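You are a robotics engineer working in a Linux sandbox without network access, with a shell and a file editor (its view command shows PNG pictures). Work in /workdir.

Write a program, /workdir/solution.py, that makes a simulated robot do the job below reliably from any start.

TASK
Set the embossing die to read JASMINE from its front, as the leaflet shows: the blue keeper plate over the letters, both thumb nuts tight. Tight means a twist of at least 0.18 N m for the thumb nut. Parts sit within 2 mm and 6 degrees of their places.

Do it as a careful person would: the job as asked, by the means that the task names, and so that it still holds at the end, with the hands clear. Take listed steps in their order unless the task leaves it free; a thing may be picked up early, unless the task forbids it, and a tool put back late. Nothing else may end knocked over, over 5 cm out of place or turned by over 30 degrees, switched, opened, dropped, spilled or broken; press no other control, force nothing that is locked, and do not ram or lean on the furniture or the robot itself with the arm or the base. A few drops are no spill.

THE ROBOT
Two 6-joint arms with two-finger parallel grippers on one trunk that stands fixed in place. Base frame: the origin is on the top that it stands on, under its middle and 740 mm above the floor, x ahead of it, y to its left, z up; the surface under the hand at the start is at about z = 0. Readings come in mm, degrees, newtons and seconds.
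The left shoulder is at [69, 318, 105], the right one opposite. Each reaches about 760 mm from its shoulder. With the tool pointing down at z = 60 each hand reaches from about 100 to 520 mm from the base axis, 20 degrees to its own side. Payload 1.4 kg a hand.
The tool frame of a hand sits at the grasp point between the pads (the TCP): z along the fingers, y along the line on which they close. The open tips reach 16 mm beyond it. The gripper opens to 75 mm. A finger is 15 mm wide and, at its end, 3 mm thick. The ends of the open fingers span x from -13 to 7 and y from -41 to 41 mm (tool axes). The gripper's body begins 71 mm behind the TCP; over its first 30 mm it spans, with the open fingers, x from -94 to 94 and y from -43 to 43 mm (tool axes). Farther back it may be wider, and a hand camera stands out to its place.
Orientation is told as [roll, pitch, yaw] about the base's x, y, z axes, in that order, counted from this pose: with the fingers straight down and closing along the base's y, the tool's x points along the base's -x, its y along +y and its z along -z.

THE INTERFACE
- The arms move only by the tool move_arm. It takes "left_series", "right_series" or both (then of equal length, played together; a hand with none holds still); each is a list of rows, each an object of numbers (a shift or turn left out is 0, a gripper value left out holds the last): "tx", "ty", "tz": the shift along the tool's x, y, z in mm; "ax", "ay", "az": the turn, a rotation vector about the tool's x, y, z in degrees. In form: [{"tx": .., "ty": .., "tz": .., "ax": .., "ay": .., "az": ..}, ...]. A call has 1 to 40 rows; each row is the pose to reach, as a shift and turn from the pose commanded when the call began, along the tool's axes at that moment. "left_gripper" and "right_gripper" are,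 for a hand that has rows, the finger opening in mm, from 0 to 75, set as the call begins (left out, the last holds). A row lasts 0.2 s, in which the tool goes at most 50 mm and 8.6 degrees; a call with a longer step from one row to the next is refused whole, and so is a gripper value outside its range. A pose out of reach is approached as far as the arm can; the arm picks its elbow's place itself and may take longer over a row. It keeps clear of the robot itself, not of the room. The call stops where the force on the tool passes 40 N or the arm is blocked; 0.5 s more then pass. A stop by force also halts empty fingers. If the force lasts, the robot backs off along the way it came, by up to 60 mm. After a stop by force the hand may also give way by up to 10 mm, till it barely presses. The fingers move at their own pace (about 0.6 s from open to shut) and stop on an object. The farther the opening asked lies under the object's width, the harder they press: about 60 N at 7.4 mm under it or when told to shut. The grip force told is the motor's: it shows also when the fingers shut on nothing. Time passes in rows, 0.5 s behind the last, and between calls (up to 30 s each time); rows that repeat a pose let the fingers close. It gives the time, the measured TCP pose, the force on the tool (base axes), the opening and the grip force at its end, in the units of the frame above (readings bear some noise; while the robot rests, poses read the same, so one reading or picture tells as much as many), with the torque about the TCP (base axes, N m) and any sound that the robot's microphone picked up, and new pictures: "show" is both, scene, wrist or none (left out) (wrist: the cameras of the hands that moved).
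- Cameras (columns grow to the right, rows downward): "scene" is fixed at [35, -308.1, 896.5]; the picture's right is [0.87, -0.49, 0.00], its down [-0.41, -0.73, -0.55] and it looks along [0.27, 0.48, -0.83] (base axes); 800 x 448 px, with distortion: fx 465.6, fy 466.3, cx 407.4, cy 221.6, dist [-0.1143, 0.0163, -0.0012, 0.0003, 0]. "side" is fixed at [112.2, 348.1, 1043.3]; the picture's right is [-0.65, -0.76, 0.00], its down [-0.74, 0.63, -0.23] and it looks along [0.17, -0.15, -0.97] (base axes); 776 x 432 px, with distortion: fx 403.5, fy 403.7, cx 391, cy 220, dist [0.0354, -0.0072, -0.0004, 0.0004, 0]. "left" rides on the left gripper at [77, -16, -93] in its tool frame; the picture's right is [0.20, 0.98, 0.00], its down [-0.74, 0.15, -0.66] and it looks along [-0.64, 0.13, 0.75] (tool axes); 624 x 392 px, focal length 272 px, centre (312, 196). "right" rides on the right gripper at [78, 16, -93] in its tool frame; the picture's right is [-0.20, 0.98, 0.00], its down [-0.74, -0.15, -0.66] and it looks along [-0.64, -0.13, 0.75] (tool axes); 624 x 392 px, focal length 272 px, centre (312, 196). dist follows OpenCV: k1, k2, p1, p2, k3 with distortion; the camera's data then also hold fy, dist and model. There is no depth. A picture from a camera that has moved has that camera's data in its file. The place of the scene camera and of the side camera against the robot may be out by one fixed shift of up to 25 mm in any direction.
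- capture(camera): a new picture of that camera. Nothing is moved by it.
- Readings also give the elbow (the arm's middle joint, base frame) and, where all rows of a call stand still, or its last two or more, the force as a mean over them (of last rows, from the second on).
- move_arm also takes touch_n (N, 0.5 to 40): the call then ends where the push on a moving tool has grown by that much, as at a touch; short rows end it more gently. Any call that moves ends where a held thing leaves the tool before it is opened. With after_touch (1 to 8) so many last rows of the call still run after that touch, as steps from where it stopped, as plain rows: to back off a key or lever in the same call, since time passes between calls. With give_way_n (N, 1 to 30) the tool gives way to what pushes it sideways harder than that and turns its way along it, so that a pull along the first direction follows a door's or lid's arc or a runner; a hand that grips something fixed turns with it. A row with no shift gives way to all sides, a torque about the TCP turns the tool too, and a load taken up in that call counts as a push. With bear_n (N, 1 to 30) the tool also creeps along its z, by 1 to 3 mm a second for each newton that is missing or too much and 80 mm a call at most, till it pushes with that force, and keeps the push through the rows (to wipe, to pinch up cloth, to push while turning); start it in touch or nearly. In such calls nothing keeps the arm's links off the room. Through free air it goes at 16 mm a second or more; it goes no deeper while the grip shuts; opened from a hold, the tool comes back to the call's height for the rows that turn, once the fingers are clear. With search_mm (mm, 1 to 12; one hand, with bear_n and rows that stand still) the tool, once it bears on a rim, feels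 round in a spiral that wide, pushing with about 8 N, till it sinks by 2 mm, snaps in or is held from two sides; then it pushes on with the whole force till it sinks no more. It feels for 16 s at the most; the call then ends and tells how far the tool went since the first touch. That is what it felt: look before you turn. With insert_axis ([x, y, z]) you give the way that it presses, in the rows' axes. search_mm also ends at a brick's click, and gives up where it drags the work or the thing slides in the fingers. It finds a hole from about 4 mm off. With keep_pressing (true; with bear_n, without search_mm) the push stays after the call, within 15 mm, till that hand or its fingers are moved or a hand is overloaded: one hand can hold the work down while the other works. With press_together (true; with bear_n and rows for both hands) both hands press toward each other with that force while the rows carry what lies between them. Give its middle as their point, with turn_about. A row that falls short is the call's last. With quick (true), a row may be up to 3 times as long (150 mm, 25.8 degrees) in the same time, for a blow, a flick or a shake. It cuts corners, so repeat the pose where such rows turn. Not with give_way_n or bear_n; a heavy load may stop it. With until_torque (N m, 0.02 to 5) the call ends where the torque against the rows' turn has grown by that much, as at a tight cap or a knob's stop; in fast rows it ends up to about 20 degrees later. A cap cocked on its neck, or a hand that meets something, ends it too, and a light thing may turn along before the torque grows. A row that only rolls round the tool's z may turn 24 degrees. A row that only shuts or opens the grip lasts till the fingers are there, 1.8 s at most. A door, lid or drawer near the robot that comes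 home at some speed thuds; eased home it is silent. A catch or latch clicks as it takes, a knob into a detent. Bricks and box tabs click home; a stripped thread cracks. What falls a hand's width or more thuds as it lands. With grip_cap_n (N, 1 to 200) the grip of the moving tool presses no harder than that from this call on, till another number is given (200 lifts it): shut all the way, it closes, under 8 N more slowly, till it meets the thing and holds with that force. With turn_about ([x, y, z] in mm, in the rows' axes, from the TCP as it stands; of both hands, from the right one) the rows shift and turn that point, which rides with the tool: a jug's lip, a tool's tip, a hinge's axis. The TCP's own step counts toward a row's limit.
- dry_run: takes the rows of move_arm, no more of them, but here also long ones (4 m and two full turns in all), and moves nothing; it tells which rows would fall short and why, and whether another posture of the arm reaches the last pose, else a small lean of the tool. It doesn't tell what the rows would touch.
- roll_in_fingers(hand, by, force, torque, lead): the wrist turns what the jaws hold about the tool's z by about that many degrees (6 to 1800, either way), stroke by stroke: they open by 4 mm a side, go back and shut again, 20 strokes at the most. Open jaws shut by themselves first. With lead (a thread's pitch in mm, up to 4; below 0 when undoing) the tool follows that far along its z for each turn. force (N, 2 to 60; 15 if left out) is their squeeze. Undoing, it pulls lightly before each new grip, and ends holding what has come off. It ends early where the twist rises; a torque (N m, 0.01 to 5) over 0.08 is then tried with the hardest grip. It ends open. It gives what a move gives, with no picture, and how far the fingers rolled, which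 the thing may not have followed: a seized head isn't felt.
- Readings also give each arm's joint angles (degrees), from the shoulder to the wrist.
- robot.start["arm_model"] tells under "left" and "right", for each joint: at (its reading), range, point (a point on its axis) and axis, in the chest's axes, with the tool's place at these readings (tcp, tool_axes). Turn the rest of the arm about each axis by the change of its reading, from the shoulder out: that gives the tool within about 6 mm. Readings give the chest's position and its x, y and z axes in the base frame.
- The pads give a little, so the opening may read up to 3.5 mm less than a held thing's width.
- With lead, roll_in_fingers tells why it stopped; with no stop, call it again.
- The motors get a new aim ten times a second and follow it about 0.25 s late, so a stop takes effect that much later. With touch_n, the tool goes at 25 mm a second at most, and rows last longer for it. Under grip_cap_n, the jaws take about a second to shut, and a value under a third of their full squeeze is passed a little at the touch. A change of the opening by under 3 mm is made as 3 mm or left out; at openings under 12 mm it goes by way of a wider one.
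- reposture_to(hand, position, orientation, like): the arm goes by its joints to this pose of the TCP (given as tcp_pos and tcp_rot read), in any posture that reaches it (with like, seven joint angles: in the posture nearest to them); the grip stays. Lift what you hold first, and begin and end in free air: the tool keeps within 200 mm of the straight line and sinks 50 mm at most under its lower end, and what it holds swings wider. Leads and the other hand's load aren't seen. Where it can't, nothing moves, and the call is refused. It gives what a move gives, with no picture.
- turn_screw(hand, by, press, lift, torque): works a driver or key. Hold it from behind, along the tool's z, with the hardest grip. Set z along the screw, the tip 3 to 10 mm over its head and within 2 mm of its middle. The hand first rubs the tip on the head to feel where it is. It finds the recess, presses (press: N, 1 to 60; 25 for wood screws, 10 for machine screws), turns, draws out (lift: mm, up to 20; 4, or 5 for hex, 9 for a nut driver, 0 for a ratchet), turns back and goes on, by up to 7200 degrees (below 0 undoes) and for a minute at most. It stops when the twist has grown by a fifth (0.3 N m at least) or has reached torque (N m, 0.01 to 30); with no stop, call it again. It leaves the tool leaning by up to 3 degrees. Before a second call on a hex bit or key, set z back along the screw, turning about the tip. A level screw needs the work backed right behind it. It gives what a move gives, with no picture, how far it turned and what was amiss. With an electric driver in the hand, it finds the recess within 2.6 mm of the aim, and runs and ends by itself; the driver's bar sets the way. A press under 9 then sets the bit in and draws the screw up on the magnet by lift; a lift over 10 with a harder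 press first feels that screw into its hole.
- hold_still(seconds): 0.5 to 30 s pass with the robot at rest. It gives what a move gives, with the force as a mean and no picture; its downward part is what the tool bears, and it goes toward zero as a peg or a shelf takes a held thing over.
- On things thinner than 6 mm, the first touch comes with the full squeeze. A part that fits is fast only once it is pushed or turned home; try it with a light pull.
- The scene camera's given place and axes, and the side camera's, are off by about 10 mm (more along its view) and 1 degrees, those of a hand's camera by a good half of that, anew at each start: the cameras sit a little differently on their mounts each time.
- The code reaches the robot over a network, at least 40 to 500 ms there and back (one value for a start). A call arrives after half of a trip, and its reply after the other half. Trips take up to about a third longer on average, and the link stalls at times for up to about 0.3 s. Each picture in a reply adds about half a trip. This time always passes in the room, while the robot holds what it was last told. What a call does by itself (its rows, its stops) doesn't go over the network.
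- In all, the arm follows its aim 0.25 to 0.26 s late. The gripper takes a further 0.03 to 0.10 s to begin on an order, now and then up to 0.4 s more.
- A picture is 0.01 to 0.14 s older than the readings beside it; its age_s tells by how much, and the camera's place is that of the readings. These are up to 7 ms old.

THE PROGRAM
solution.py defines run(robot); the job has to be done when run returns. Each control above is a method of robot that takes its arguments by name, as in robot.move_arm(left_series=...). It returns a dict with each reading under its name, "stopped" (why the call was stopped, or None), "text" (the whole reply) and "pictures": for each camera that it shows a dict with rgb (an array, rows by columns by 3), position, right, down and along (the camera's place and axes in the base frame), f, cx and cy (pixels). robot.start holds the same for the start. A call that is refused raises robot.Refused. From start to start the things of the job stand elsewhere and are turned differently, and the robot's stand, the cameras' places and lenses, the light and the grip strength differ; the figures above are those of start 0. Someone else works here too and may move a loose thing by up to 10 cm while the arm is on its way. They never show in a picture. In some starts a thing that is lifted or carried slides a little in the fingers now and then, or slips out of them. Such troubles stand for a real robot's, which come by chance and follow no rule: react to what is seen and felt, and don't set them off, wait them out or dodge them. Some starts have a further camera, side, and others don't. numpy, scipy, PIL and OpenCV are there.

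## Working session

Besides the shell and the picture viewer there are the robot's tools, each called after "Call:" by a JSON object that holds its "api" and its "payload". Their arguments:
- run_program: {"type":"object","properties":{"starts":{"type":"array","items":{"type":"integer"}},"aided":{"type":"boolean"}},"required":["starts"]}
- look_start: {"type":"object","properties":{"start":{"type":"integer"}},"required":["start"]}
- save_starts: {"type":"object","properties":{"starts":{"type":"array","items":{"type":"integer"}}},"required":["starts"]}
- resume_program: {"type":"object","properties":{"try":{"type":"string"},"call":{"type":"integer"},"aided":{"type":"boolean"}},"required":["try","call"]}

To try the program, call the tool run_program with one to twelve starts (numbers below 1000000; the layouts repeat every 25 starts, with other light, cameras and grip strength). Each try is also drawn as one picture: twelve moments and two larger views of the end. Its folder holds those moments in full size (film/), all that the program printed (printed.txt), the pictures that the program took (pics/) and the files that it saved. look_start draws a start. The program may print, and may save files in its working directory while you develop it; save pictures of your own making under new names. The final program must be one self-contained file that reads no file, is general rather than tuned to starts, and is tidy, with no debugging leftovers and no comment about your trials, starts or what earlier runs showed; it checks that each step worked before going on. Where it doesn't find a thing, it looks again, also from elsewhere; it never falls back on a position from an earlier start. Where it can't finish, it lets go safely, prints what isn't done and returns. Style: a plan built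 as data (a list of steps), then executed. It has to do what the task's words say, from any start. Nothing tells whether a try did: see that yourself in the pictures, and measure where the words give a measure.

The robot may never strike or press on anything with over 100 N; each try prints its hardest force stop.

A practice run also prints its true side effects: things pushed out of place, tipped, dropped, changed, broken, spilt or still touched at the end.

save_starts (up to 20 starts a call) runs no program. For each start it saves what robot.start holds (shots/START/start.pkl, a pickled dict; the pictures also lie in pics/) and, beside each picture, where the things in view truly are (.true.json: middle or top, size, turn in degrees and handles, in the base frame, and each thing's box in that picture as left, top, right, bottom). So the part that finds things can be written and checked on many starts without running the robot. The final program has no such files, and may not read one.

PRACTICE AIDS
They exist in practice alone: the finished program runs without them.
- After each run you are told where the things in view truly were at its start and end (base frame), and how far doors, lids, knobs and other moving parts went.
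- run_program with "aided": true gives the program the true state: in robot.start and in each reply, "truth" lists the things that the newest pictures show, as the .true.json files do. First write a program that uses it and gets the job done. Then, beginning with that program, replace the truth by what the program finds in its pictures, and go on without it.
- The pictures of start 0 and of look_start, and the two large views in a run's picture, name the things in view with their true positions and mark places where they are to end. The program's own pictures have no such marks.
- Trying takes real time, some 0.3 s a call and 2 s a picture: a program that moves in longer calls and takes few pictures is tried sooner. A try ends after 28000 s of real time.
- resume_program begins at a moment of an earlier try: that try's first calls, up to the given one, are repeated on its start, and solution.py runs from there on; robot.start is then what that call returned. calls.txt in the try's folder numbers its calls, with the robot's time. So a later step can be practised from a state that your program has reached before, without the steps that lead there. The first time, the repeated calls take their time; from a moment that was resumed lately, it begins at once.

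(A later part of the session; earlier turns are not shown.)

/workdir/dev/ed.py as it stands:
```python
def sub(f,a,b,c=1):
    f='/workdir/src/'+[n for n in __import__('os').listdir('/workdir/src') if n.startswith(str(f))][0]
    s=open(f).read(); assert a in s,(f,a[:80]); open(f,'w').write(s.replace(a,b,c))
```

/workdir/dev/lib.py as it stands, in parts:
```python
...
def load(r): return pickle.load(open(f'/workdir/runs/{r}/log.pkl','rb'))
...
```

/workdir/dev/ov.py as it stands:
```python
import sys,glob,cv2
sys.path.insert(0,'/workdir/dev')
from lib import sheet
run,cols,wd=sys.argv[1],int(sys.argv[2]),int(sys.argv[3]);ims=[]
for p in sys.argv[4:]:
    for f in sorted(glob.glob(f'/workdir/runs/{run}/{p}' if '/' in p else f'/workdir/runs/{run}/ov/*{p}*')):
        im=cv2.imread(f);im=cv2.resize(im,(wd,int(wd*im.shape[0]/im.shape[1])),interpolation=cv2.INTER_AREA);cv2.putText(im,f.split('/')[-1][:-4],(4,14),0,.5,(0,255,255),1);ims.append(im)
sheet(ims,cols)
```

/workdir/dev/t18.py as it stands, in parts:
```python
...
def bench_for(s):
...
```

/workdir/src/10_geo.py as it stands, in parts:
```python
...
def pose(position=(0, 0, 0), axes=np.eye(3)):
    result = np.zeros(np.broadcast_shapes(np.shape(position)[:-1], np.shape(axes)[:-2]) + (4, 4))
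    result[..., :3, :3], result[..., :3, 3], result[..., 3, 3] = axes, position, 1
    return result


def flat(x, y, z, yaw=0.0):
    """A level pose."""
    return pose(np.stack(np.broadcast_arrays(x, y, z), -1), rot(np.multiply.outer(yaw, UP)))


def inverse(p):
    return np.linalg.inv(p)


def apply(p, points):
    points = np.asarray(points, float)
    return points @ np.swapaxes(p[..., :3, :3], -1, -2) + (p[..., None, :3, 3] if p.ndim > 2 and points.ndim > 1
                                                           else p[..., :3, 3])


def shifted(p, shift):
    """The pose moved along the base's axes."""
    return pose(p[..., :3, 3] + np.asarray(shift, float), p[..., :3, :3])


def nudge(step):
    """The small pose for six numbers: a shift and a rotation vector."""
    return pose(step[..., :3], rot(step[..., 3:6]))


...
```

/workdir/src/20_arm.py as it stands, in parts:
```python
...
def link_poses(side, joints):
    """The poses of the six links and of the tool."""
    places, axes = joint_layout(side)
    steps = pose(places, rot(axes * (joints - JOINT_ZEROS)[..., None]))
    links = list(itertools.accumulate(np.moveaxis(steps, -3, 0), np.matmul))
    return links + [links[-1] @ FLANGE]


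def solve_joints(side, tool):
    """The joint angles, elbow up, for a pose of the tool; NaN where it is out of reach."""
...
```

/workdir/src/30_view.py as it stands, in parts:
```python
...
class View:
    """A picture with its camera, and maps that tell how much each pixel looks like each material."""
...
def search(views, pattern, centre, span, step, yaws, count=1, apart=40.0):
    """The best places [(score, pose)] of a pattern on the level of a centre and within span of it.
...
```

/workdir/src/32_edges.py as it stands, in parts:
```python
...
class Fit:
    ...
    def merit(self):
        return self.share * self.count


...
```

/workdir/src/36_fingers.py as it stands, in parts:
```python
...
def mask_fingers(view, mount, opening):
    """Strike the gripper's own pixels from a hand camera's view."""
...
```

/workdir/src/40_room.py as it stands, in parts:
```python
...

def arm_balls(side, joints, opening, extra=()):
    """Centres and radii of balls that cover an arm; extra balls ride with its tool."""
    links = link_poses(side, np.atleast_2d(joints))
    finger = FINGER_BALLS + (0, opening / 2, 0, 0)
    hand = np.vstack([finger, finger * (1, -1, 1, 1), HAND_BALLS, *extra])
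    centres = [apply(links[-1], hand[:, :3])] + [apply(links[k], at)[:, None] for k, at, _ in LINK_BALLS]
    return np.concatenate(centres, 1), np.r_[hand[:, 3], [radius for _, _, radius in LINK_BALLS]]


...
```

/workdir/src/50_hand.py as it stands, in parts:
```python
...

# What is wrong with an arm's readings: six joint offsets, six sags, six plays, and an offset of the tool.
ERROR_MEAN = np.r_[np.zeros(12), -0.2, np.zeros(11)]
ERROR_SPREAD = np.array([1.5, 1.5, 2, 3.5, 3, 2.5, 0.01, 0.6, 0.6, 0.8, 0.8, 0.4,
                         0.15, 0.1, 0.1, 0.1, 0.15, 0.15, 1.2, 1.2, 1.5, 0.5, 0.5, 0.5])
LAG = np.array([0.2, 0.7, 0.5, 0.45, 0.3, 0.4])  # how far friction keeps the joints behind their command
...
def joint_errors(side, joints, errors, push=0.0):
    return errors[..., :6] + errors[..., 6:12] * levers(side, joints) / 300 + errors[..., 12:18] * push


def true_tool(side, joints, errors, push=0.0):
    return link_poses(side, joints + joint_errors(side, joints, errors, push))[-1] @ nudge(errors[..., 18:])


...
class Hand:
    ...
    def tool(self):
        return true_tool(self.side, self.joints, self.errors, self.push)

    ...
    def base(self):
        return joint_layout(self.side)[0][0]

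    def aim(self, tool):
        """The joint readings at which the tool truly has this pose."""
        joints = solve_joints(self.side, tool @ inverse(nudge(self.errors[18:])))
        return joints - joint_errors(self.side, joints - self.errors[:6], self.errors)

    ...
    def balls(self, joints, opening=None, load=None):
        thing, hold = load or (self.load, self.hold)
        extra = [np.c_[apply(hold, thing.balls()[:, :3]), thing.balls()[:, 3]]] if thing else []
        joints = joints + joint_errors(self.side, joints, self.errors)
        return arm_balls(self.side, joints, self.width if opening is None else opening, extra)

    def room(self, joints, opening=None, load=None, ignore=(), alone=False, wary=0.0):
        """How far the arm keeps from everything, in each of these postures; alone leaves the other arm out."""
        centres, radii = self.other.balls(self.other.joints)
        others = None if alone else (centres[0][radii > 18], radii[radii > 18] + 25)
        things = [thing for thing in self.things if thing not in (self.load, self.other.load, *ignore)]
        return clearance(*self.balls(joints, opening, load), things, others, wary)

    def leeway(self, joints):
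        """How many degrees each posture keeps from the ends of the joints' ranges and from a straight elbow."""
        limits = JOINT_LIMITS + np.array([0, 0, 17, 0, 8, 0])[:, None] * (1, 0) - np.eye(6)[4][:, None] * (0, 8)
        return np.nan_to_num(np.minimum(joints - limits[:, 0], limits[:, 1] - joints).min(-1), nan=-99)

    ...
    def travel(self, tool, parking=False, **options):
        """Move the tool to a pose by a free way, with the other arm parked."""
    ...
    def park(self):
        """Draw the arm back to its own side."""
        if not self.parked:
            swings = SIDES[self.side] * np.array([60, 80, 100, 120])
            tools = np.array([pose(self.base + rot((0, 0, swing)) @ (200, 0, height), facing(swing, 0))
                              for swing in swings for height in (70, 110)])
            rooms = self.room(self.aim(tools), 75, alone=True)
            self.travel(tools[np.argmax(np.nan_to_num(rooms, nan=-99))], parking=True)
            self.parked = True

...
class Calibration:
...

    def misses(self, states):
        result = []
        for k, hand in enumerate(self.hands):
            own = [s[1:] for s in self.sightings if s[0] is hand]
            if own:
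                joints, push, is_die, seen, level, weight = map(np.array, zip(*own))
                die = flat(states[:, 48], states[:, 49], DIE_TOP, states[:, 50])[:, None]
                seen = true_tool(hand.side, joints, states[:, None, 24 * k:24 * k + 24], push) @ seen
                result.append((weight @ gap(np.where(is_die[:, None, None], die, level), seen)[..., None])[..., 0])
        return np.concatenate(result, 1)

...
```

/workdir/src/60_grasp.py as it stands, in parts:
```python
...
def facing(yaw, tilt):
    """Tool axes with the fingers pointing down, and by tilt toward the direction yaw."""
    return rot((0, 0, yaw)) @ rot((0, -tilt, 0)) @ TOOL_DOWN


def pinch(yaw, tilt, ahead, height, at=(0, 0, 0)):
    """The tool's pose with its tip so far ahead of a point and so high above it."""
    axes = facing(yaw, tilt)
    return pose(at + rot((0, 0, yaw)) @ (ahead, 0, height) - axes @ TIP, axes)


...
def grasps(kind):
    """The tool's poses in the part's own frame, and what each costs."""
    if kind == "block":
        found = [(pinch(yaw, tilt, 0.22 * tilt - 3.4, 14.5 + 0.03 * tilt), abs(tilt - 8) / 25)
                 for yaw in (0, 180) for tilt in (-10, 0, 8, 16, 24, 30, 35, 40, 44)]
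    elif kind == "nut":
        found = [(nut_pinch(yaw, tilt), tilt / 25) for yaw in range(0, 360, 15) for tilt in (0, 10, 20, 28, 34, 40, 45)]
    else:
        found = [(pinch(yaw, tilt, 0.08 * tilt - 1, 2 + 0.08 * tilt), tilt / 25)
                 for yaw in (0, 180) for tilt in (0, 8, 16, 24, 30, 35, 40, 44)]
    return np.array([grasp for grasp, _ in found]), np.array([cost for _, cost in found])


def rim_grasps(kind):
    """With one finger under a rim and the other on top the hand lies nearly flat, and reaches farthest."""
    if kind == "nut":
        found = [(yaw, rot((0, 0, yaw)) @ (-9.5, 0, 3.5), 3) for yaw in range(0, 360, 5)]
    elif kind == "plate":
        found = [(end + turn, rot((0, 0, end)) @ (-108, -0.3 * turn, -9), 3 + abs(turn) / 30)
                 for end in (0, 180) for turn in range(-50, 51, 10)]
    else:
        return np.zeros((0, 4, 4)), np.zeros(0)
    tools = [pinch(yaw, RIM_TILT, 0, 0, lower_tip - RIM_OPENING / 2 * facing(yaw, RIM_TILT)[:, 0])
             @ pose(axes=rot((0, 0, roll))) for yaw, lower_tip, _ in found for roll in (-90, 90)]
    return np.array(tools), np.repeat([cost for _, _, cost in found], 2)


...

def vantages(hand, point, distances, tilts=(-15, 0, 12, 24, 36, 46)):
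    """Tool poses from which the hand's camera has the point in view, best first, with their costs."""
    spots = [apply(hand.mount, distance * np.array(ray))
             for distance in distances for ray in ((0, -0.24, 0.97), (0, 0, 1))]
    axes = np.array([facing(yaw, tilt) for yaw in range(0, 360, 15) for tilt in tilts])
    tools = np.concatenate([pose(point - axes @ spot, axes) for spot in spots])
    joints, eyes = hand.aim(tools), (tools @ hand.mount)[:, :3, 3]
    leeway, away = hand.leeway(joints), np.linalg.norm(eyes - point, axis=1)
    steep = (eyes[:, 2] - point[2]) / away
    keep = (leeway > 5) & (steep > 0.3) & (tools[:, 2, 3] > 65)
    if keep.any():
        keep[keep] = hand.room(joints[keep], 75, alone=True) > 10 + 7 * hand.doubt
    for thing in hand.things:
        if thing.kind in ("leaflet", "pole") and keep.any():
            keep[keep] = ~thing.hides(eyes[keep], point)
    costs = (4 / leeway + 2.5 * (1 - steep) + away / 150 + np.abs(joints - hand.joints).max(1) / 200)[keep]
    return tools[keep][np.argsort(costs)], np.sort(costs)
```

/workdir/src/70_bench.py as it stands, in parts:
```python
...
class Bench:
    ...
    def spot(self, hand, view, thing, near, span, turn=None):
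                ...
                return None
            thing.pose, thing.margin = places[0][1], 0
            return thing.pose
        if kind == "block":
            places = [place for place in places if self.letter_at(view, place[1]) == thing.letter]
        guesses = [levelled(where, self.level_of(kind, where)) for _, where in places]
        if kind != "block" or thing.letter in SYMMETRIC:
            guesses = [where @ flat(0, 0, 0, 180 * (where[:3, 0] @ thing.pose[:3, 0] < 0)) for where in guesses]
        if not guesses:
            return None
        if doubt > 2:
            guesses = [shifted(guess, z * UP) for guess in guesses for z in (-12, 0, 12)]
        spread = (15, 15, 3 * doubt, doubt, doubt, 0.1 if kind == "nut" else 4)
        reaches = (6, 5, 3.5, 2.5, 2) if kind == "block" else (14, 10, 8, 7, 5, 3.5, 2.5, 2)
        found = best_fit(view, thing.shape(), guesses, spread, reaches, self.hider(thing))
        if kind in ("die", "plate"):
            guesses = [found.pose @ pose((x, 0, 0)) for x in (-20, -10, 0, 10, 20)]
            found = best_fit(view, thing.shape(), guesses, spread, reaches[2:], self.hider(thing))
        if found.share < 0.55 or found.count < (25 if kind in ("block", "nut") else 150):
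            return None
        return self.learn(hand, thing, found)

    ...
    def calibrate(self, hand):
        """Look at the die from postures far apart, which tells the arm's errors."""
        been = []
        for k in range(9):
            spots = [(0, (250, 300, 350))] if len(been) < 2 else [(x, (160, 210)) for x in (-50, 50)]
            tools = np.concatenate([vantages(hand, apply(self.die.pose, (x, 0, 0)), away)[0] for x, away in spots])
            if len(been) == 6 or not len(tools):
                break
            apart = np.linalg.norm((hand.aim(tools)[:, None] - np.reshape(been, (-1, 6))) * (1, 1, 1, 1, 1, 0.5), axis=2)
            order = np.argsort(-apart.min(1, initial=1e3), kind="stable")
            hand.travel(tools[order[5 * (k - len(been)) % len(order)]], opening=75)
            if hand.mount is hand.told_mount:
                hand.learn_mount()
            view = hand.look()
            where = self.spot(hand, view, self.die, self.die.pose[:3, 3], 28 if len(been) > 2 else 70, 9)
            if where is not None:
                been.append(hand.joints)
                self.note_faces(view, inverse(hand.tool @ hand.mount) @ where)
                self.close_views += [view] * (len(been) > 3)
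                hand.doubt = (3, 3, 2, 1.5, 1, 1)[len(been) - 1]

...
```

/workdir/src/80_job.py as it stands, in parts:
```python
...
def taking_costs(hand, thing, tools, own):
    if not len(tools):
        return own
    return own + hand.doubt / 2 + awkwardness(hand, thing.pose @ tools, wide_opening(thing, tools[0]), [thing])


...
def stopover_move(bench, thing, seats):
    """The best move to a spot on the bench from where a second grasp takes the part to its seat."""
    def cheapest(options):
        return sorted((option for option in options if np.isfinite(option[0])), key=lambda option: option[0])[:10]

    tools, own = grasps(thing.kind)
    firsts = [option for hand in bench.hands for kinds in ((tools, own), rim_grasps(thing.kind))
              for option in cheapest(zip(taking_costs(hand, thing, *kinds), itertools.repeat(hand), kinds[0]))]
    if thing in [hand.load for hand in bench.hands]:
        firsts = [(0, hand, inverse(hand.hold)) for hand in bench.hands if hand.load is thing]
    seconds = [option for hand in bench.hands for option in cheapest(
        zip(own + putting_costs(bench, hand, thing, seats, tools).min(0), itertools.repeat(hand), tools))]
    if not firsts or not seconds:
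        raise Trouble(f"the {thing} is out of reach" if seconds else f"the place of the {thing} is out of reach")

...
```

Call:
{"api": "run_program", "payload": {"starts": [4,3], "aided": true}}

```text
start 4: the program ran to its end; ended at 119 s after 41 calls; force stops 0; side effects: none; picture: runs/031_start4/film.png
truly, at the start (base frame, mm): letter j block middle [497.0, 380.0, 19.0], turned -159.0 degrees; letter a block middle [542.0, 397.0, 19.0], turned -159.0 degrees; letter s block middle [517.0, 327.0, 19.0], turned -159.0 degrees; letter m block middle [651.0, 379.0, 19.0], turned -159.0 degrees; letter i block middle [562.0, 345.0, 19.0], turned -159.0 degrees; letter n block middle [676.0, 448.0, 19.0], turned -159.0 degrees; letter e block middle [631.0, 431.0, 19.0], turned -159.0 degrees; keeper plate middle [291.0, -15.0, 18.0], turned -149.0 degrees; thumb nut middle [111.0, 95.0, 9.0], turned -152.0 degrees; thumb nut middle [127.0, -46.0, 9.0], turned -120.0 degrees; leaflet middle [497.0, -101.0, 133.0], turned -130.0 degrees; plate rest middle [291.0, -15.0, 7.0], turned -149.0 degrees; letter o block middle [586.0, 414.0, 19.0], turned -159.0 degrees
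truly, at the end (base frame, mm): letter j block middle [497.0, 380.0, 19.0], turned -159.0 degrees; letter a block middle [542.0, 397.0, 19.0], turned -159.0 degrees; letter s block middle [517.0, 327.0, 19.0], turned -159.0 degrees; letter m block middle [651.0, 379.0, 19.0], turned -159.0 degrees; letter i block middle [562.0, 345.0, 19.0], turned -159.0 degrees; letter n block middle [676.0, 448.0, 19.0], turned -159.0 degrees; letter e block middle [631.0, 431.0, 19.0], turned -159.0 degrees; keeper plate middle [291.0, -15.0, 18.0], turned -149.0 degrees; thumb nut middle [111.0, 95.0, 9.0], turned -152.0 degrees; thumb nut middle [127.0, -46.0, 9.0], turned -120.0 degrees; plate rest middle [291.0, -15.0, 7.0], turned -149.0 degrees; letter l block middle [606.0, 362.0, 19.0], turned -159.0 degrees; letter tray middle [596.0, 388.0, 7.0], turned -159.0 degrees; letter o block middle [586.0, 414.0, 19.0], turned -159.0 degrees; leaflet middle [497.0, -101.0, 133.0], turned -130.0 degrees; letter t block middle [696.0, 396.0, 19.0], turned -159.0 degrees
trouble with 'find the letters, the plate and the nuts': the right arm cannot reach that far
the {self.side} arm cannot reach that far")
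lib.Trouble: the right arm cannot reach that far

During handling of the above exception, another exception occurred:

Traceback (most recent call last):
  File "/workdir/dev/harness.py", line 61, in run
    lib.run(Spy(robot))
    ~~~~~~~^^^^^^^^^^^^
  File "/workdir/src/90_plan.py", line 79, in run
    while plan and perform(bench, plan[0]):
                   ~~~~~~~^^^^^^^^^^^^^^^^
  File "/workdir/dev/harness.py", line 9, in g
    r=f(*a,**k)
  File "/workdir/src/90_plan.py", line 72, in perform
    recover(bench)
    ~~~~~~~^^^^^^^
  File "/workdir/src/90_plan.py", line 60, in recover
    raise Trouble("no recovery")
lib.Trouble: no recovery

start 3: the program ran to its end; ended at 133 s after 53 calls; force stops 0; side effects: none; picture: runs/031_start3/film.png
truly, at the start (base frame, mm): letter j block middle [368.0, 95.0, 19.0], turned 25.0 degrees; letter a block middle [325.0, 75.0, 19.0], turned 25.0 degrees; letter s block middle [345.0, 146.0, 19.0], turned 25.0 degrees; letter m block middle [214.0, 85.0, 19.0], turned 25.0 degrees; letter i block middle [301.0, 126.0, 19.0], turned 25.0 degrees; letter n block middle [194.0, 14.0, 19.0], turned 25.0 degrees; letter e block middle [238.0, 34.0, 19.0], turned 25.0 degrees; keeper plate middle [748.0, 125.0, 18.0], turned 31.0 degrees; thumb nut middle [592.0, 88.0, 9.0], turned 104.0 degrees; thumb nut middle [774.0, -104.0, 9.0], turned 26.0 degrees; leaflet middle [555.0, 333.0, 133.0], turned -1.0 degrees; letter l block middle [258.0, 105.0, 19.0], turned 25.0 degrees; letter tray middle [270.0, 80.0, 7.0], turned 25.0 degrees; letter o block middle [281.0, 54.0, 19.0], turned 25.0 degrees; letter t block middle [171.0, 65.0, 19.0], turned 25.0 degrees; plate rest middle [748.0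, 125.0, 7.0], turned 31.0 degrees
truly, at the end (base frame, mm): letter j block middle [368.0, 95.0, 19.0], turned 25.0 degrees; letter a block middle [325.0, 75.0, 19.0], turned 25.0 degrees; letter s block middle [345.0, 146.0, 19.0], turned 25.0 degrees; letter m block middle [214.0, 85.0, 19.0], turned 25.0 degrees; letter i block middle [301.0, 126.0, 19.0], turned 25.0 degrees; letter n block middle [194.0, 14.0, 19.0], turned 25.0 degrees; letter e block middle [238.0, 34.0, 19.0], turned 25.0 degrees; keeper plate middle [748.0, 125.0, 18.0], turned 31.0 degrees; thumb nut middle [592.0, 88.0, 9.0], turned 104.0 degrees; thumb nut middle [774.0, -104.0, 9.0], turned 26.0 degrees; plate rest middle [748.0, 125.0, 7.0], turned 31.0 degrees; leaflet middle [555.0, 333.0, 133.0], turned -1.0 degrees; letter o block middle [281.0, 54.0, 19.0], turned 25.0 degrees; letter tray middle [270.0, 80.0, 7.0], turned 25.0 degrees; letter l block middle [258.0, 105.0, 19.0], turned 25.0 degrees; letter t block middle [171.0, 65.0, 19.0], turned 25.0 degrees
trouble with 'find the letters, the plate and the nuts': the left arm cannot reach that far
"the {self.side} arm cannot reach that far")
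lib.Trouble: the left arm cannot reach that far

During handling of the above exception, another exception occurred:

Traceback (most recent call last):
  File "/workdir/dev/harness.py", line 61, in run
    lib.run(Spy(robot))
    ~~~~~~~^^^^^^^^^^^^
  File "/workdir/src/90_plan.py", line 79, in run
    while plan and perform(bench, plan[0]):
                   ~~~~~~~^^^^^^^^^^^^^^^^
  File "/workdir/dev/harness.py", line 9, in g
    r=f(*a,**k)
  File "/workdir/src/90_plan.py", line 72, in perform
    recover(bench)
    ~~~~~~~^^^^^^^
  File "/workdir/src/90_plan.py", line 60, in recover
    raise Trouble("no recovery")
lib.Trouble: no recovery
```

```bash
cd /workdir; for r in runs/03[12]*; do echo $r; cut -c1-210 $r/out.txt | sed 's/  */ /g'; done
```

```text
runs/031_start3
[0|0s] ===== find the die and its front
[0|0s] leaflet [(array([578., 316.]), 0)] ([555.0, 333.0, 133.0], -1.0, 0, [0.0, 265.0])
[6|15s] leaflet [(array([562., 324.]), 0)] ([555.0, 333.0, 133.0], -1.0, 0, [0.0, 265.0])
[11|29s] mount 0.68 [-4.6 -0.44 -1.98 -0.25 0.58 -0.55]
[12|30s] spot r die 130 [-21.46 -3.46 -0. 0.05 -0.03 1.24] 0.94 521 [509. -44. 24.] 1 
[14|34s] spot r die 70 [ 0.16 0.64 -0.02 -0.04 -0.12 -0.44] 0.90 485 [509. -43. 24.] 1 
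[16|39s] spot r die 70 [ 1.01 -0.63 0.07 -0. -0.04 -1.46] 0.79 388 [509. -43. 24.] 0 
[18|44s] spot r die 70 [1.47 1.1 0.47 0.05 0.1 0.03] 0.77 368 [511. -42. 24.] 0 
[20|50s] spot r die 28 [-1.26 -1.39 0.51 -0.27 0.18 0.35] 0.76 357 [510. -43. 24.] 0 
[22|57s] spot r die 28 [-1.49 2.79 -0.67 -1.16 -0.04 0.02] 0.86 517 [510. -40. 24.] 0 
[24|65s] spot r die 28 [ 5.03 -1.02 1.86 -0.06 -0.1 -0.55] 0.75 364 [512. -40. 24.] -1 
[30|83s] mount 0.73 [-2.02 2.8 5.68 0.64 -0.28 0.61]
[31|85s] spot l die 70 [ 8.27 -14.58 0.04 0.09 0.06 -1.93] 0.89 469 [520. -55. 24.] -3 
[33|89s] spot l die 70 [-0.29 -0.17 0.09 0.38 -0.15 0.12] 0.84 452 [520. -55. 24.] -2 
[35|93s] spot l die 70 [ 1.44 -2.82 0.45 0.17 -0.02 -0.24] 0.76 373 [521. -58. 24.] -3 
[37|98s] spot l die 28 [ 2.39 -1.94 0.04 0.3 0.19 0.17] 0.84 282 [521. -60. 24.] -2 
[39|102s] spot l die 28 [ 0.15 -0.48 -0.03 0.07 -0.07 -0.08] 0.90 395 [522. -60. 24.] -3 
[41|106s] spot l die 28 NONE 0.37 179 [522. -60. 24.] -3 
[43|110s] spot l die 28 [-1.11 0.97 0.07 0.11 0.1 0.16] 0.90 353 [521. -60. 24.] -2 
[43|110s] front -1 {-1: np.float32(0.5013789), 1: 0}
[43|110s] done: find the die and its front
[43|110s] ===== find the letters, the plate and the nuts
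[45|115s] spot l tray 130 [-17.5 -20. 0. 0. 0. 0. ] None [272. 70. 0.] 24 ([270.0, 80.0, 7.0], 25.0, 0)
[49|122s] tray [('J', 374, 81, 24, 0), ('A', 330, 62, 21, 0), ('S', 353, 134, 27, 0), ('M', 218, 76, 21, 0), ('I', 307, 115, 24, 0), ('N', 194, 4, 24, 0), ('E', 239, 23, 21, 0), ('T', 173, 57, 24, 0), ('L', 262
[49|122s] leaflet [(array([562., 300.]), -3)] ([555.0, 333.0, 133.0], -1.0, 0, [0.0, 265.0])
[51|129s] spot l plate 130 [ -3.49 -28.04 -1.95 -0.05 -0.18 -3.53] 0.99 470 [757. 97. 14.] 28 ([748.0, 125.0, 18.0], 31.0, 0)
[53|133s] spot l nut 130 [ 0.96 -2.42 -1.67 0.11 0.15 -0.01] 0.95 75 [598. 65. 0.] 0 [([592.0, 88.0, 9.0], 104.0, 0), ([774.0, -104.0, 9.0], 26.0, 0)]
[53|133s] trouble with 'find the letters, the plate and the nuts': the left arm cannot reach that far
[53|133s] Traceback (most recent call last):
 File "/workdir/src/90_plan.py", line 67, in perform
 action(bench, *arguments)
 ~~~~~~^^^^^^^^^^^^^^^^^^^
 File "/workdir/src/90_plan.py", line 25, in find_parts
 bench.seek(bench.things[-1])
 ~~~~~~~~~~^^^^^^^^^^^^^^^^^^
 File "/workdir/src/70_bench.py", line 242, in seek
 hand, view = self.look_at(np.r_[lead[:2], 25], distances)
 ~~~~~~~~~~~~^^^^^^^^^^^^^^^^^^^^^^^^^^^^^^^^
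 File "/workdir/src/70_bench.py", line 224, in look_at
 hand.travel(tool, opening=75)
 ~~~~~~~~~~~^^^^^^^^^^^^^^^^^^
 File "/workdir/src/50_hand.py", line 185, in travel
 self.other.park()
 ~~~~~~~~~~~~~~~^^
 File "/workdir/src/50_hand.py", line 197, in park
 self.travel(tools[np.argmax(np.nan_to_num(rooms, nan=-99))], parking=True)
 ~~~~~~~~~~~^^^^^^^^^^^^^^^^^^^^^^^^^^^^^^^^^^^^^^^^^^^^^^^^^^^^^^^^^^^^^^^
 File "/workdir/src/50_hand.py", line 183, in travel
 raise Trouble(f"the {self.side} arm cannot reach that far")
lib.Trouble: the left arm cannot reach that far

During handling of the above exception, another exception occurred:

Traceback (most recent call last):
 File "/workdir/dev/harness.py", line 61, in run
 lib.run(Spy(robot))
 ~~~~~~~^^^^^^^^^^^^
 File "/workdir/src/90_plan.py", line 79, in run
 while plan and perform(bench, plan[0]):
 ~~~~~~~^^^^^^^^^^^^^^^^
 File "/workdir/dev/harness.py", line 9, in g
 r=f(*a,**k)
 File "/workdir/src/90_plan.py", line 72, in perform
 recover(bench)
 ~~~~~~~^^^^^^^
 File "/workdir/src/90_plan.py", line 60, in recover
 raise Trouble("no recovery")
lib.Trouble: no recovery

[53|133s] real 109.17327237129211 cpu 22.834513915
runs/031_start4
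[0|0s] ===== find the die and its front
[0|0s] leaflet [(array([482., -84.]), -132)] ([497.0, -101.0, 133.0], -130.0, 0, [0.0, 265.0])
[6|11s] leaflet [(array([482., -84.]), -132)] ([497.0, -101.0, 133.0], -130.0, 0, [0.0, 265.0])
[11|28s] mount 0.74 [-1.3 -0.43 -6.97 -0.35 -0.34 -0.17]
[12|29s] spot l die 130 [-12.43 -14.13 0.07 0.01 -0.13 2.04] 0.83 418 [338. 186. 24.] 46 
[14|33s] spot l die 70 [-1.9 0.52 0.17 -0.09 -0.18 -0. ] 0.79 399 [336. 187. 24.] 46 
[16|44s] spot l die 70 [ 8.49 -10.27 0.5 1.74 0.93 -4.38] 0.82 471 [344. 176. 24.] 42 
[18|51s] spot l die 70 [-4.67 4.26 0.48 -0.09 0.1 -0.96] 0.78 393 [339. 180. 24.] 41 
[20|56s] spot l die 28 [-1.78 6.15 -0.79 -0.03 -0.3 2.54] 0.86 467 [337. 186. 24.] 44 
[22|63s] spot l die 28 [10.71 10.14 -1.06 -0.17 1.31 -0.01] 0.60 255 [338. 186. 24.] 44 
[24|68s] spot l die 28 [-0.7 1.41 -0.5 -0.82 -0.18 0.15] 0.91 447 [337. 188. 24.] 44 
[30|87s] mount 0.61 [-12.38 -0.07 5.97 -0.25 0.54 -0.27]
[31|88s] spot r die 70 [ 2.38 5.27 -0.02 0.05 0.08 1.16] 0.79 426 [339. 193. 24.] 46 
[33|93s] spot r die 70 [-0.55 -2.64 0.94 0.18 0.57 -0.2 ] 0.79 378 [340. 193. 24.] 46 
[35|98s] spot r die 70 [-0.01 2.32 0.68 0.07 0.32 0.17] 0.87 357 [340. 195. 24.] 46 
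[37|103s] spot r die 28 [14.26 12.71 -1.14 -0.18 -0.54 -0.14] 0.63 295 [340. 195. 24.] 46 
[39|111s] spot r die 28 [-13.04 -12.83 2.03 0.72 1.08 0.48] 0.65 298 [340. 194. 24.] 46 
[41|119s] spot r die 28 [12.4 12.28 -1.65 0.09 0.01 -0.01] 0.68 290 [340. 195. 24.] 46 
[41|119s] front 1 {1: np.float32(0.44533846)}
[41|119s] done: find the die and its front
[41|119s] ===== find the letters, the plate and the nuts
[41|119s] trouble with 'find the letters, the plate and the nuts': the right arm cannot reach that far
[41|119s] Traceback (most recent call last):
 File "/workdir/src/90_plan.py", line 67, in perform
 action(bench, *arguments)
 ~~~~~~^^^^^^^^^^^^^^^^^^^
 File "/workdir/src/90_plan.py", line 16, in find_parts
 bench.read_tray()
 ~~~~~~~~~~~~~~~^^
 File "/workdir/dev/harness.py", line 9, in g
 r=f(*a,**k)
 File "/workdir/src/70_bench.py", line 189, in read_tray
 self.seek(tray)
 ~~~~~~~~~^^^^^^
 File "/workdir/src/70_bench.py", line 242, in seek
 hand, view = self.look_at(np.r_[lead[:2], 25], distances)
 ~~~~~~~~~~~~^^^^^^^^^^^^^^^^^^^^^^^^^^^^^^^^
 File "/workdir/src/70_bench.py", line 224, in look_at
 hand.travel(tool, opening=75)
 ~~~~~~~~~~~^^^^^^^^^^^^^^^^^^
 File "/workdir/src/50_hand.py", line 185, in travel
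 self.other.park()
 ~~~~~~~~~~~~~~~^^
 File "/workdir/src/50_hand.py", line 197, in park
 self.travel(tools[np.argmax(np.nan_to_num(rooms, nan=-99))], parking=True)
 ~~~~~~~~~~~^^^^^^^^^^^^^^^^^^^^^^^^^^^^^^^^^^^^^^^^^^^^^^^^^^^^^^^^^^^^^^^
 File "/workdir/src/50_hand.py", line 183, in travel
 raise Trouble(f"the {self.side} arm cannot reach that far")
lib.Trouble: the right arm cannot reach that far

During handling of the above exception, another exception occurred:

Traceback (most recent call last):
 File "/workdir/dev/harness.py", line 61, in run
 lib.run(Spy(robot))
 ~~~~~~~^^^^^^^^^^^^
 File "/workdir/src/90_plan.py", line 79, in run
 while plan and perform(bench, plan[0]):
 ~~~~~~~^^^^^^^^^^^^^^^^
 File "/workdir/dev/harness.py", line 9, in g
 r=f(*a,**k)
 File "/workdir/src/90_plan.py", line 72, in perform
 recover(bench)
 ~~~~~~~^^^^^^^
 File "/workdir/src/90_plan.py", line 60, in recover
 raise Trouble("no recovery")
lib.Trouble: no recovery

[41|119s] real 91.79018688201904 cpu 17.445665606
```

```bash
cd /workdir; rm -f dev/m.png; python3 dev/ov.py 031_start4 2 700 0022_spot 0037_spot 0039_spot 0041_spot
```

```text
(no output)
```

View /workdir/dev/m.png

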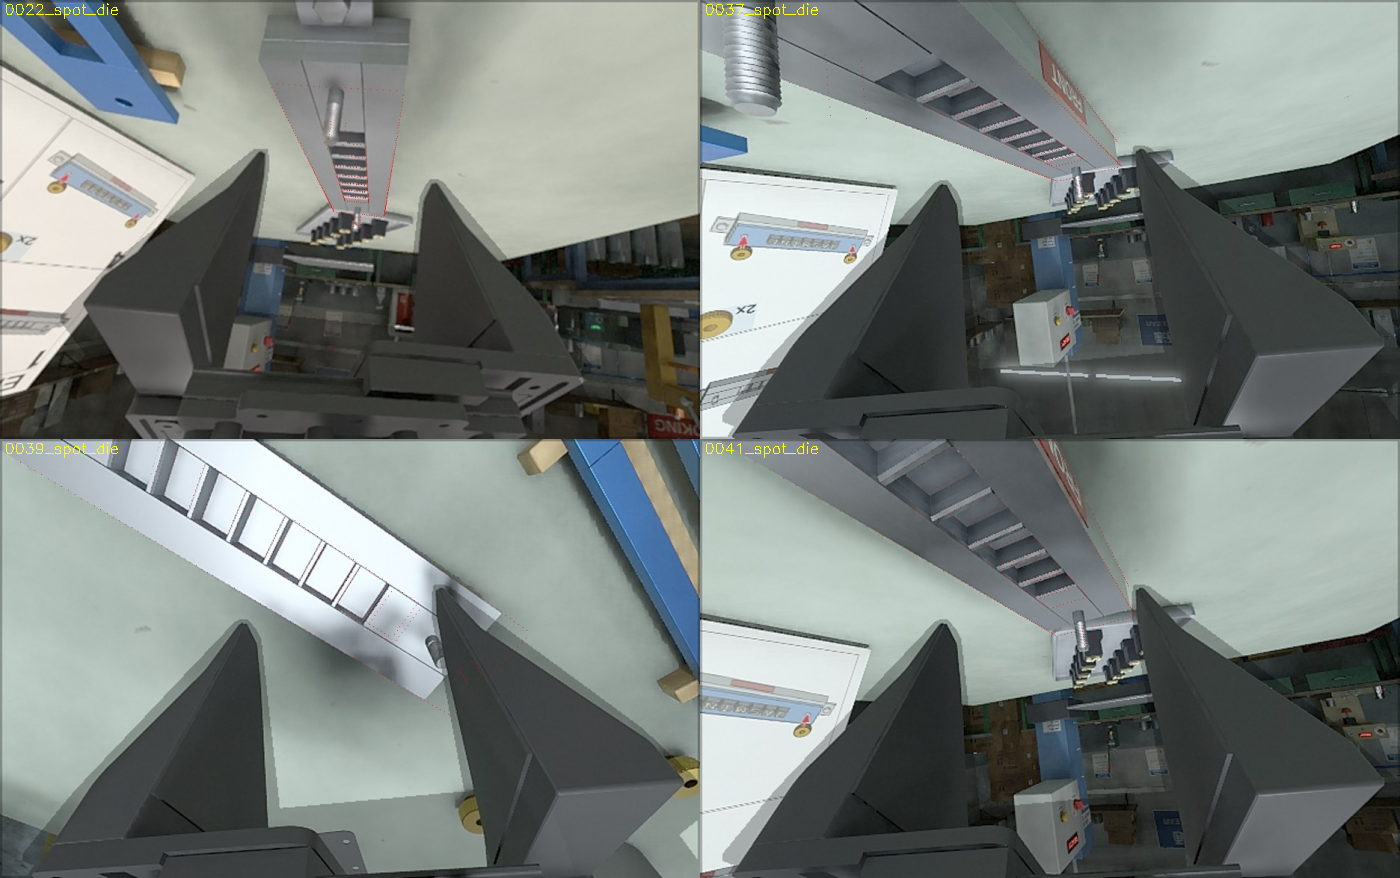

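```bash
cd /workdir/dev; cat > t19.py <<'E'
from lib import *
def views(run):
    out={}
    for n,side,rgb,cam,mount,w in pickle.load(open(f'/workdir/runs/{run}/views.pkl','rb')):
        v=View(dict(rgb=rgb,f=272,cx=312,cy=196,position=cam[:3,3],right=cam[:3,0],down=cam[:3,1],along=cam[:3,2]));v.opening=w;mask_fingers(v,mount,w);v.mount=mount;out[n]=v
    return out
if __name__=='__main__':
  V=views('031_start4');D=flat(340,195,24,46)
  for n in(37,39,41):
    v=V[n];sc,w=search([v],PATTERNS['die'],D[:3,3],28,2.5,46+np.arange(-9,10,3))[0];print(n,round(sc,2),gap(D,w))
    for x in(-40,-20,0,20,40):
        f=fit([v],die_shape,D@pose((x,0,0)),(15,15,3,1,1,4),(8,7,5,3.5,2.5,2));print(x,round(f.share,2),f.count,gap(np.eye(4),inverse(D)@f.pose))
E
python3 t19.py
```

```text
37 0.68 [30. 20.  0.  0.  0. -3.]
-40 0.55 226 [-38.87  -1.65  -1.73  -0.88   0.13  -0.79]
-20 0.64 279 [-20.01  -0.49  -0.44   0.14  -0.24  -0.4 ]
0 0.68 312 [ 0.15 -0.75 -0.47  0.12 -0.19 -0.47]
20 0.62 293 [20.59 -1.09 -0.59 -0.03 -0.19 -0.43]
40 0.57 279 [40.71 -1.22 -0.54 -0.08 -0.19 -0.4 ]
39 0.69 [-30. -25.   0.   0.   0.   3.]
-40 0.58 264 [-38.68   1.03   1.32   1.16   0.3    0.6 ]
-20 0.65 297 [-18.67   1.24   1.17   1.18   0.34   0.63]
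0 0.81 386 [1.35 1.68 0.78 0.77 0.1  0.53]
20 0.77 341 [21.15  1.82  1.    0.79  0.11  0.53]
40 0.75 284 [40.9   1.95  1.13  0.79  0.03  0.49]
41 0.6 [30.  22.5  0.   0.   0.   0. ]
-40 0.7 187 [-42.91  -0.72  -1.24   0.24  -0.02  -0.21]
-20 0.72 233 [-23.01  -0.74  -1.12   0.28   0.05  -0.25]
0 0.73 276 [-2.7  -0.99 -1.44  0.04 -0.27 -0.02]
20 0.68 290 [17.2  -0.97 -1.29  0.11 -0.17 -0.09]
40 0.66 296 [37.11 -1.01 -1.2   0.18 -0.09 -0.2 ]
```

```bash
cd /workdir/dev; python3 - <<'E'
from ed import sub
sub(50,'six plays, and an offset of the tool.','six plays,\n# an offset of the tool, and a shift of the base.')
sub(50,'-0.2, np.zeros(11)]','-0.2, np.zeros(14)]')
sub(50,'1.2, 1.2, 1.5, 0.5, 0.5, 0.5])','1.2, 1.2, 1.5, 0.5, 0.5, 0.5, 5, 5, 0.5])')
sub(50,'''    return link_poses(side, joints + joint_errors(side, joints, errors, push))[-1] @ nudge(errors[..., 18:])''','''    tool = link_poses(side, joints + joint_errors(side, joints, errors, push))[-1] @ nudge(errors[..., 18:24])
    return shifted(tool, errors[..., 24:])''')
sub(50,"solve_joints(self.side, tool @ inverse(nudge(self.errors[18:])))","solve_joints(self.side, shifted(tool, -self.errors[24:]) @ inverse(nudge(self.errors[18:24])))")
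sub(50,'''        joints = joints + joint_errors(self.side, joints, self.errors)
        return arm_balls(self.side, joints, self.width if opening is None else opening, extra)''','''        joints = np.atleast_2d(joints)
        return arm_balls(link_poses(self.side, joints + self.errors[:6]), true_tool(self.side, joints, self.errors),
                         self.width if opening is None else opening, extra)''')
sub(40,'def arm_balls(side, joints, opening, extra=()):','def arm_balls(links, tools, opening, extra=()):')
sub(40,'''    links = link_poses(side, np.atleast_2d(joints))
''','')
sub(40,'[apply(links[-1], hand[:, :3])]','[apply(tools, hand[:, :3])]')
s=open('/workdir/src/50_hand.py').read();a=s.index('    def misses(self, states):')
s=s[:a]+'''    def misses(self, errors, dies):
        result = []
        for k, hand in enumerate(self.hands):
            own = [s[1:] for s in self.sightings if s[0] is hand]
            if own:
                joints, push, is_die, seen, level, weight = map(np.array, zip(*own))
                seen = true_tool(hand.side, joints, errors[:, k, None], push) @ seen
                result.append((weight @ gap(np.where(is_die[:, None, None], dies, level), seen)[..., None])[..., 0])
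        return np.concatenate(result, 1)

    def solve(self):
        state = np.r_[self.hands[0].errors, self.hands[1].errors, np.zeros(3) if self.die is None else self.die]
        mean, prior = np.r_[ERROR_MEAN, ERROR_MEAN, state[-3:]], np.r_[ERROR_SPREAD, ERROR_SPREAD, [1e3] * 3] ** -2.0
        for turn in range(4):
            states = state + np.vstack([0 * state, 0.01 * np.eye(len(state))])
            misses = self.misses(states[:, :-3].reshape(len(states), 2, -1),
                                 flat(states[:, -3], states[:, -2], DIE_TOP, states[:, -1])[:, None])
            trust = np.repeat(1 / (1 + (misses[0] ** 2).sum(1) / (12 if turn else 400)), 6)
            slopes = (misses[1:] - misses[0]).reshape(len(state), -1) * 100
            state = state + np.linalg.solve((slopes * trust) @ slopes.T + np.diag(prior),
                                            prior * (mean - state) - slopes @ (trust * misses[0].ravel()))
        self.hands[0].errors, self.hands[1].errors = state[:-3].reshape(2, -1)
        self.die = None if self.die is None else state[-3:]


'''
open('/workdir/src/50_hand.py','w').write(s)
sub(50,'''            swings = SIDES[self.side] * np.array([60, 80, 100, 120])
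            tools = np.array([pose(self.base + rot((0, 0, swing)) @ (200, 0, height), facing(swing, 0))
                              for swing in swings for height in (70, 110)])
            rooms = self.room(self.aim(tools), 75, alone=True)
            self.travel(tools[np.argmax(np.nan_to_num(rooms, nan=-99))], parking=True)
''','''            postures = np.array([(-swing, -18, 108, 65, 90, 0) for swing in (50, 70, 90, 110)], float)
            best = postures[np.argmax(self.room(postures, 75, alone=True))]
            self.travel(true_tool(self.side, best, self.errors), parking=True)
''')
sub(32,'return self.share * self.count','return self.count * (2 - 1 / max(self.share, 0.05)) if self.count else -np.inf')
sub(70,'''        if not guesses:
            return None
''','''        guesses += [thing.pose] * (kind == "die" and not thing.margin)
        if not guesses:
            return None
''')
sub(70,"for x in (-20, -10, 0, 10, 20)]","for x in (-40, -20, -10, 0, 10, 20, 40)]")
sub(70,'''            spots = [(0, (250, 300, 350))] if len(been) < 2 else [(x, (160, 210)) for x in (-50, 50)]
            tools = np.concatenate([vantages(hand, apply(self.die.pose, (x, 0, 0)), away)[0] for x, away in spots])
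''','''            spots = [(0, (250, 300, 350))] if len(been) < 2 else [(x, (180, 220, 260)) for x in (-40, 40)]
            tools = np.concatenate([vantages(hand, apply(self.die.pose, (x, 0, 0)), away, 0.45)[0] for x, away in spots])
            ends = apply(inverse(tools @ hand.mount), apply(self.die.pose, [(x, 0, 0) for x in STUDS]))
            tools = tools[(np.abs(ends[..., :2]) < (1, 0.66) * ends[..., 2:]).all((1, 2))]
''')
sub(60,'def vantages(hand, point, distances, tilts=(-15, 0, 12, 24, 36, 46)):','def vantages(hand, point, distances, steepness=0.3):')
sub(60,'for tilt in tilts])','for tilt in (-15, 0, 12, 24, 36, 46)])')
sub(60,'(steep > 0.3)','(steep > steepness)')
# cross grasps and clearing nuts out of the way
sub(60,'''def rim_grasps(kind):
    """With one finger under a rim and the other on top the hand lies nearly flat, and reaches farthest."""
    if kind == "nut":''','''def fetching_grasps(kind):
    """Grasps that serve only to bring a part nearer: across a block, or with one finger under a rim
    and the other on top, where the hand lies nearly flat and reaches farthest."""
    if kind == "block":
        tools = [pinch(yaw, tilt, 0.22 * tilt - 3.4, 14.5 + 0.03 * tilt) for yaw in (90, 270) for tilt in range(0, 51, 10)]
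        return np.array(tools), np.tile(np.arange(6) * 0.4, 2)
    if kind == "nut":''')
sub(60,'''    elif kind == "plate":
        found = [(end''','''    else:
        found = [(end''')
sub(60,'''    else:
        return np.zeros((0, 4, 4)), np.zeros(0)
''','')
sub(60,"for tilt in (-10, 0, 8, 16, 24, 30, 35, 40, 44)]","for tilt in (-10, 0, 8, 16, 24, 30, 35, 40, 44, 48, 52)]")
sub(80,'rim_grasps(thing.kind)','fetching_grasps(thing.kind)')
sub(80,'''    if not len(tools):
        return own
''','')
E
cat > t20.py <<'E'
from t18 import *
b=bench_for(3);p=b.all('plate')[0];T,c=fetching_grasps('plate')
for ig in ([],b.all('nut'),b.all('leaflet'),[b.die]):
  for h in b.hands:
    q=h.aim(p.pose@T);ok=h.leeway(q)>2;print(h.side,[str(t) for t in ig],h.room(q[ok],22,ignore=[p]+ig,alone=True).round())
E
python3 t20.py; python3 t18.py 4 5 6 7 10 11 14 15 17 19 20 22 23 24
```

```text
left [] [ -8.  -9.  -9.  -9.  -9.  -9.  -9. -13. -13.]
right [] [ -9.  -9.  -9. -13.  -9. -13.  -9. -13.  -4. -18. -13. -15. -13. -27. -17.]
left ['nut', 'nut'] [  3.   3.   3.   3.   3.  -9.   3. -13. -13.]
right ['nut', 'nut'] [  3.  -9.   3. -13.   3. -13.   2. -13.  -3. -18. -13. -15. -13. -27. -17.]
left ['leaflet'] [ -8.  -9.  -9.  -9.  -9.  -9.  -9. -13. -13.]
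right ['leaflet'] [ -9.  -9.  -9. -13.  -9. -13.  -9. -13.  -4. -18. -13. -15. -13. -27. -17.]
left ['die'] [-8. -9. -9. -9. -9. -8. -9.  3.  3.]
right ['die'] [-9. -8. -9.  3. -9.  3. -9.  3. -4.  3.  3.  3.  3.  3.  3.]
4 El35:2.8 !!the letter N is out of reach Il16:2.1 Ml35:3.1 Sl8:1.9 Al16:2.0 Jl8:1.8 pll0:1.9 nul0:1.8 [l235/0] nul0:1.7 [l240/0] 2s
5 Jl16:2.0 Al16:2.1 Sl16:2.2 Ml24:2.4 Il24:2.4 Nl30:2.7 El30:2.8 pll40:3.3 nur20:2.4 [l235/0] nul66:7.5@630,110> nul40:3.2 [l105/45] 4s
6 Jl8:1.7 Al8:2.0 Sl8:1.9 Ml30:2.7 Il16:2.1 Nl40:3.0 El30:2.6 pll0:1.8 nul0:1.7 [l235/0] nul0:1.7 [l245/0] 2s
7 Er40:2.9 Nr35:2.8 Ir30:2.6 Mr30:2.5 Sr24:2.4 Ar24:2.3 Jr16:2.3 pll44:3.7 nur34:2.9 [r225/10] nur66:7.9@630,-190> nur45:3.4 [r75/45] 3s
10 Jl16:2.0 Al16:2.1 Sl16:2.2 Ml24:2.4 Il24:2.4 Nl8:3.3@150,-40> Nl30:2.6 El30:2.9 plr66:8.1@570,-160> plr24:2.9 nur20:2.5 [l235/0] nur66:7.5@570,-100> nur40:3.2 [l105/45] 7s
11 Jl8:1.7 Al8:2.1 Sl8:1.9 Ml30:2.6 Il16:2.1 Nl40:3.0 El30:2.6 pll0:1.8 nul0:1.7 [l235/0] nul0:1.7 [l245/0] 2s
14 El8:3.1 Nl16:3.2@300,590> Nl8:1.9 Il8:2.2 Ml16:3.0 Sl8:2.0 Al8:1.8 Jl8:1.8 pll24:2.7 nul0:1.7 [l240/0] nul0:1.9 [l235/0] 4s
15 Jl16:2.0 Al16:2.1 Sl16:2.2 Ml24:2.4 Il24:2.4 Nl8:3.3@150,-40> Nl30:2.6 El30:2.9 pll66:8.6@480,-250> plr24:2.9 nur40:3.2 [l235/0] nur66:7.3@600,-70> nur40:3.3 [l105/45] 7s
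17 Er35:3.2 Nr8:3.5@180,-100> Nr35:2.8 Ir30:2.6 Mr24:2.7 Sr24:2.4 Ar24:2.3 Jr16:2.2 plr66:8.6@510,-190> plr24:2.9 !!the nut is out of reach [r225/10] nur66:7.5@660,-160> nur45:3.4 [r75/45] 6s
19 El35:2.8 !!the letter N is out of reach Il16:2.1 Ml35:3.2 Sl8:1.9 Al16:2.0 Jl8:1.8 pll0:1.8 nul0:1.7 [l235/0] nul0:1.7 [l245/0] 2s
20 Er40:2.9 Nr35:2.7 Ir30:2.6 Mr30:2.5 Sr24:2.4 Ar24:2.3 Jr16:2.2 !!the plate is out of reach nur66:6.8@480,-190> nur10:2.3 [r225/10] nur66:7.7@660,-130> nur45:3.5 [r75/45] 5s
22 El24:2.4 Nl30:3.1 Il16:2.0 Ml30:2.7 Sl8:1.8 Al8:1.8 Jl8:1.7 pll0:1.8 nul0:1.7 [l240/0] nul0:1.8 [l240/0] 3s
23 Jl8:1.7 Al16:2.1 Sl8:2.0 Ml35:2.9 Il16:2.2 Nl44:3.3 El30:2.9 pll0:1.9 nul0:1.7 [l235/0] nul0:1.7 [l240/0] 3s
24 El8:3.0 Nl8:3.1 Il8:2.3 Ml16:2.9 Sl8:2.0 Al8:1.8 Jl8:1.8 pll24:2.7 nul0:1.7 [l240/0] nul0:1.7 [l235/0] 3s
```

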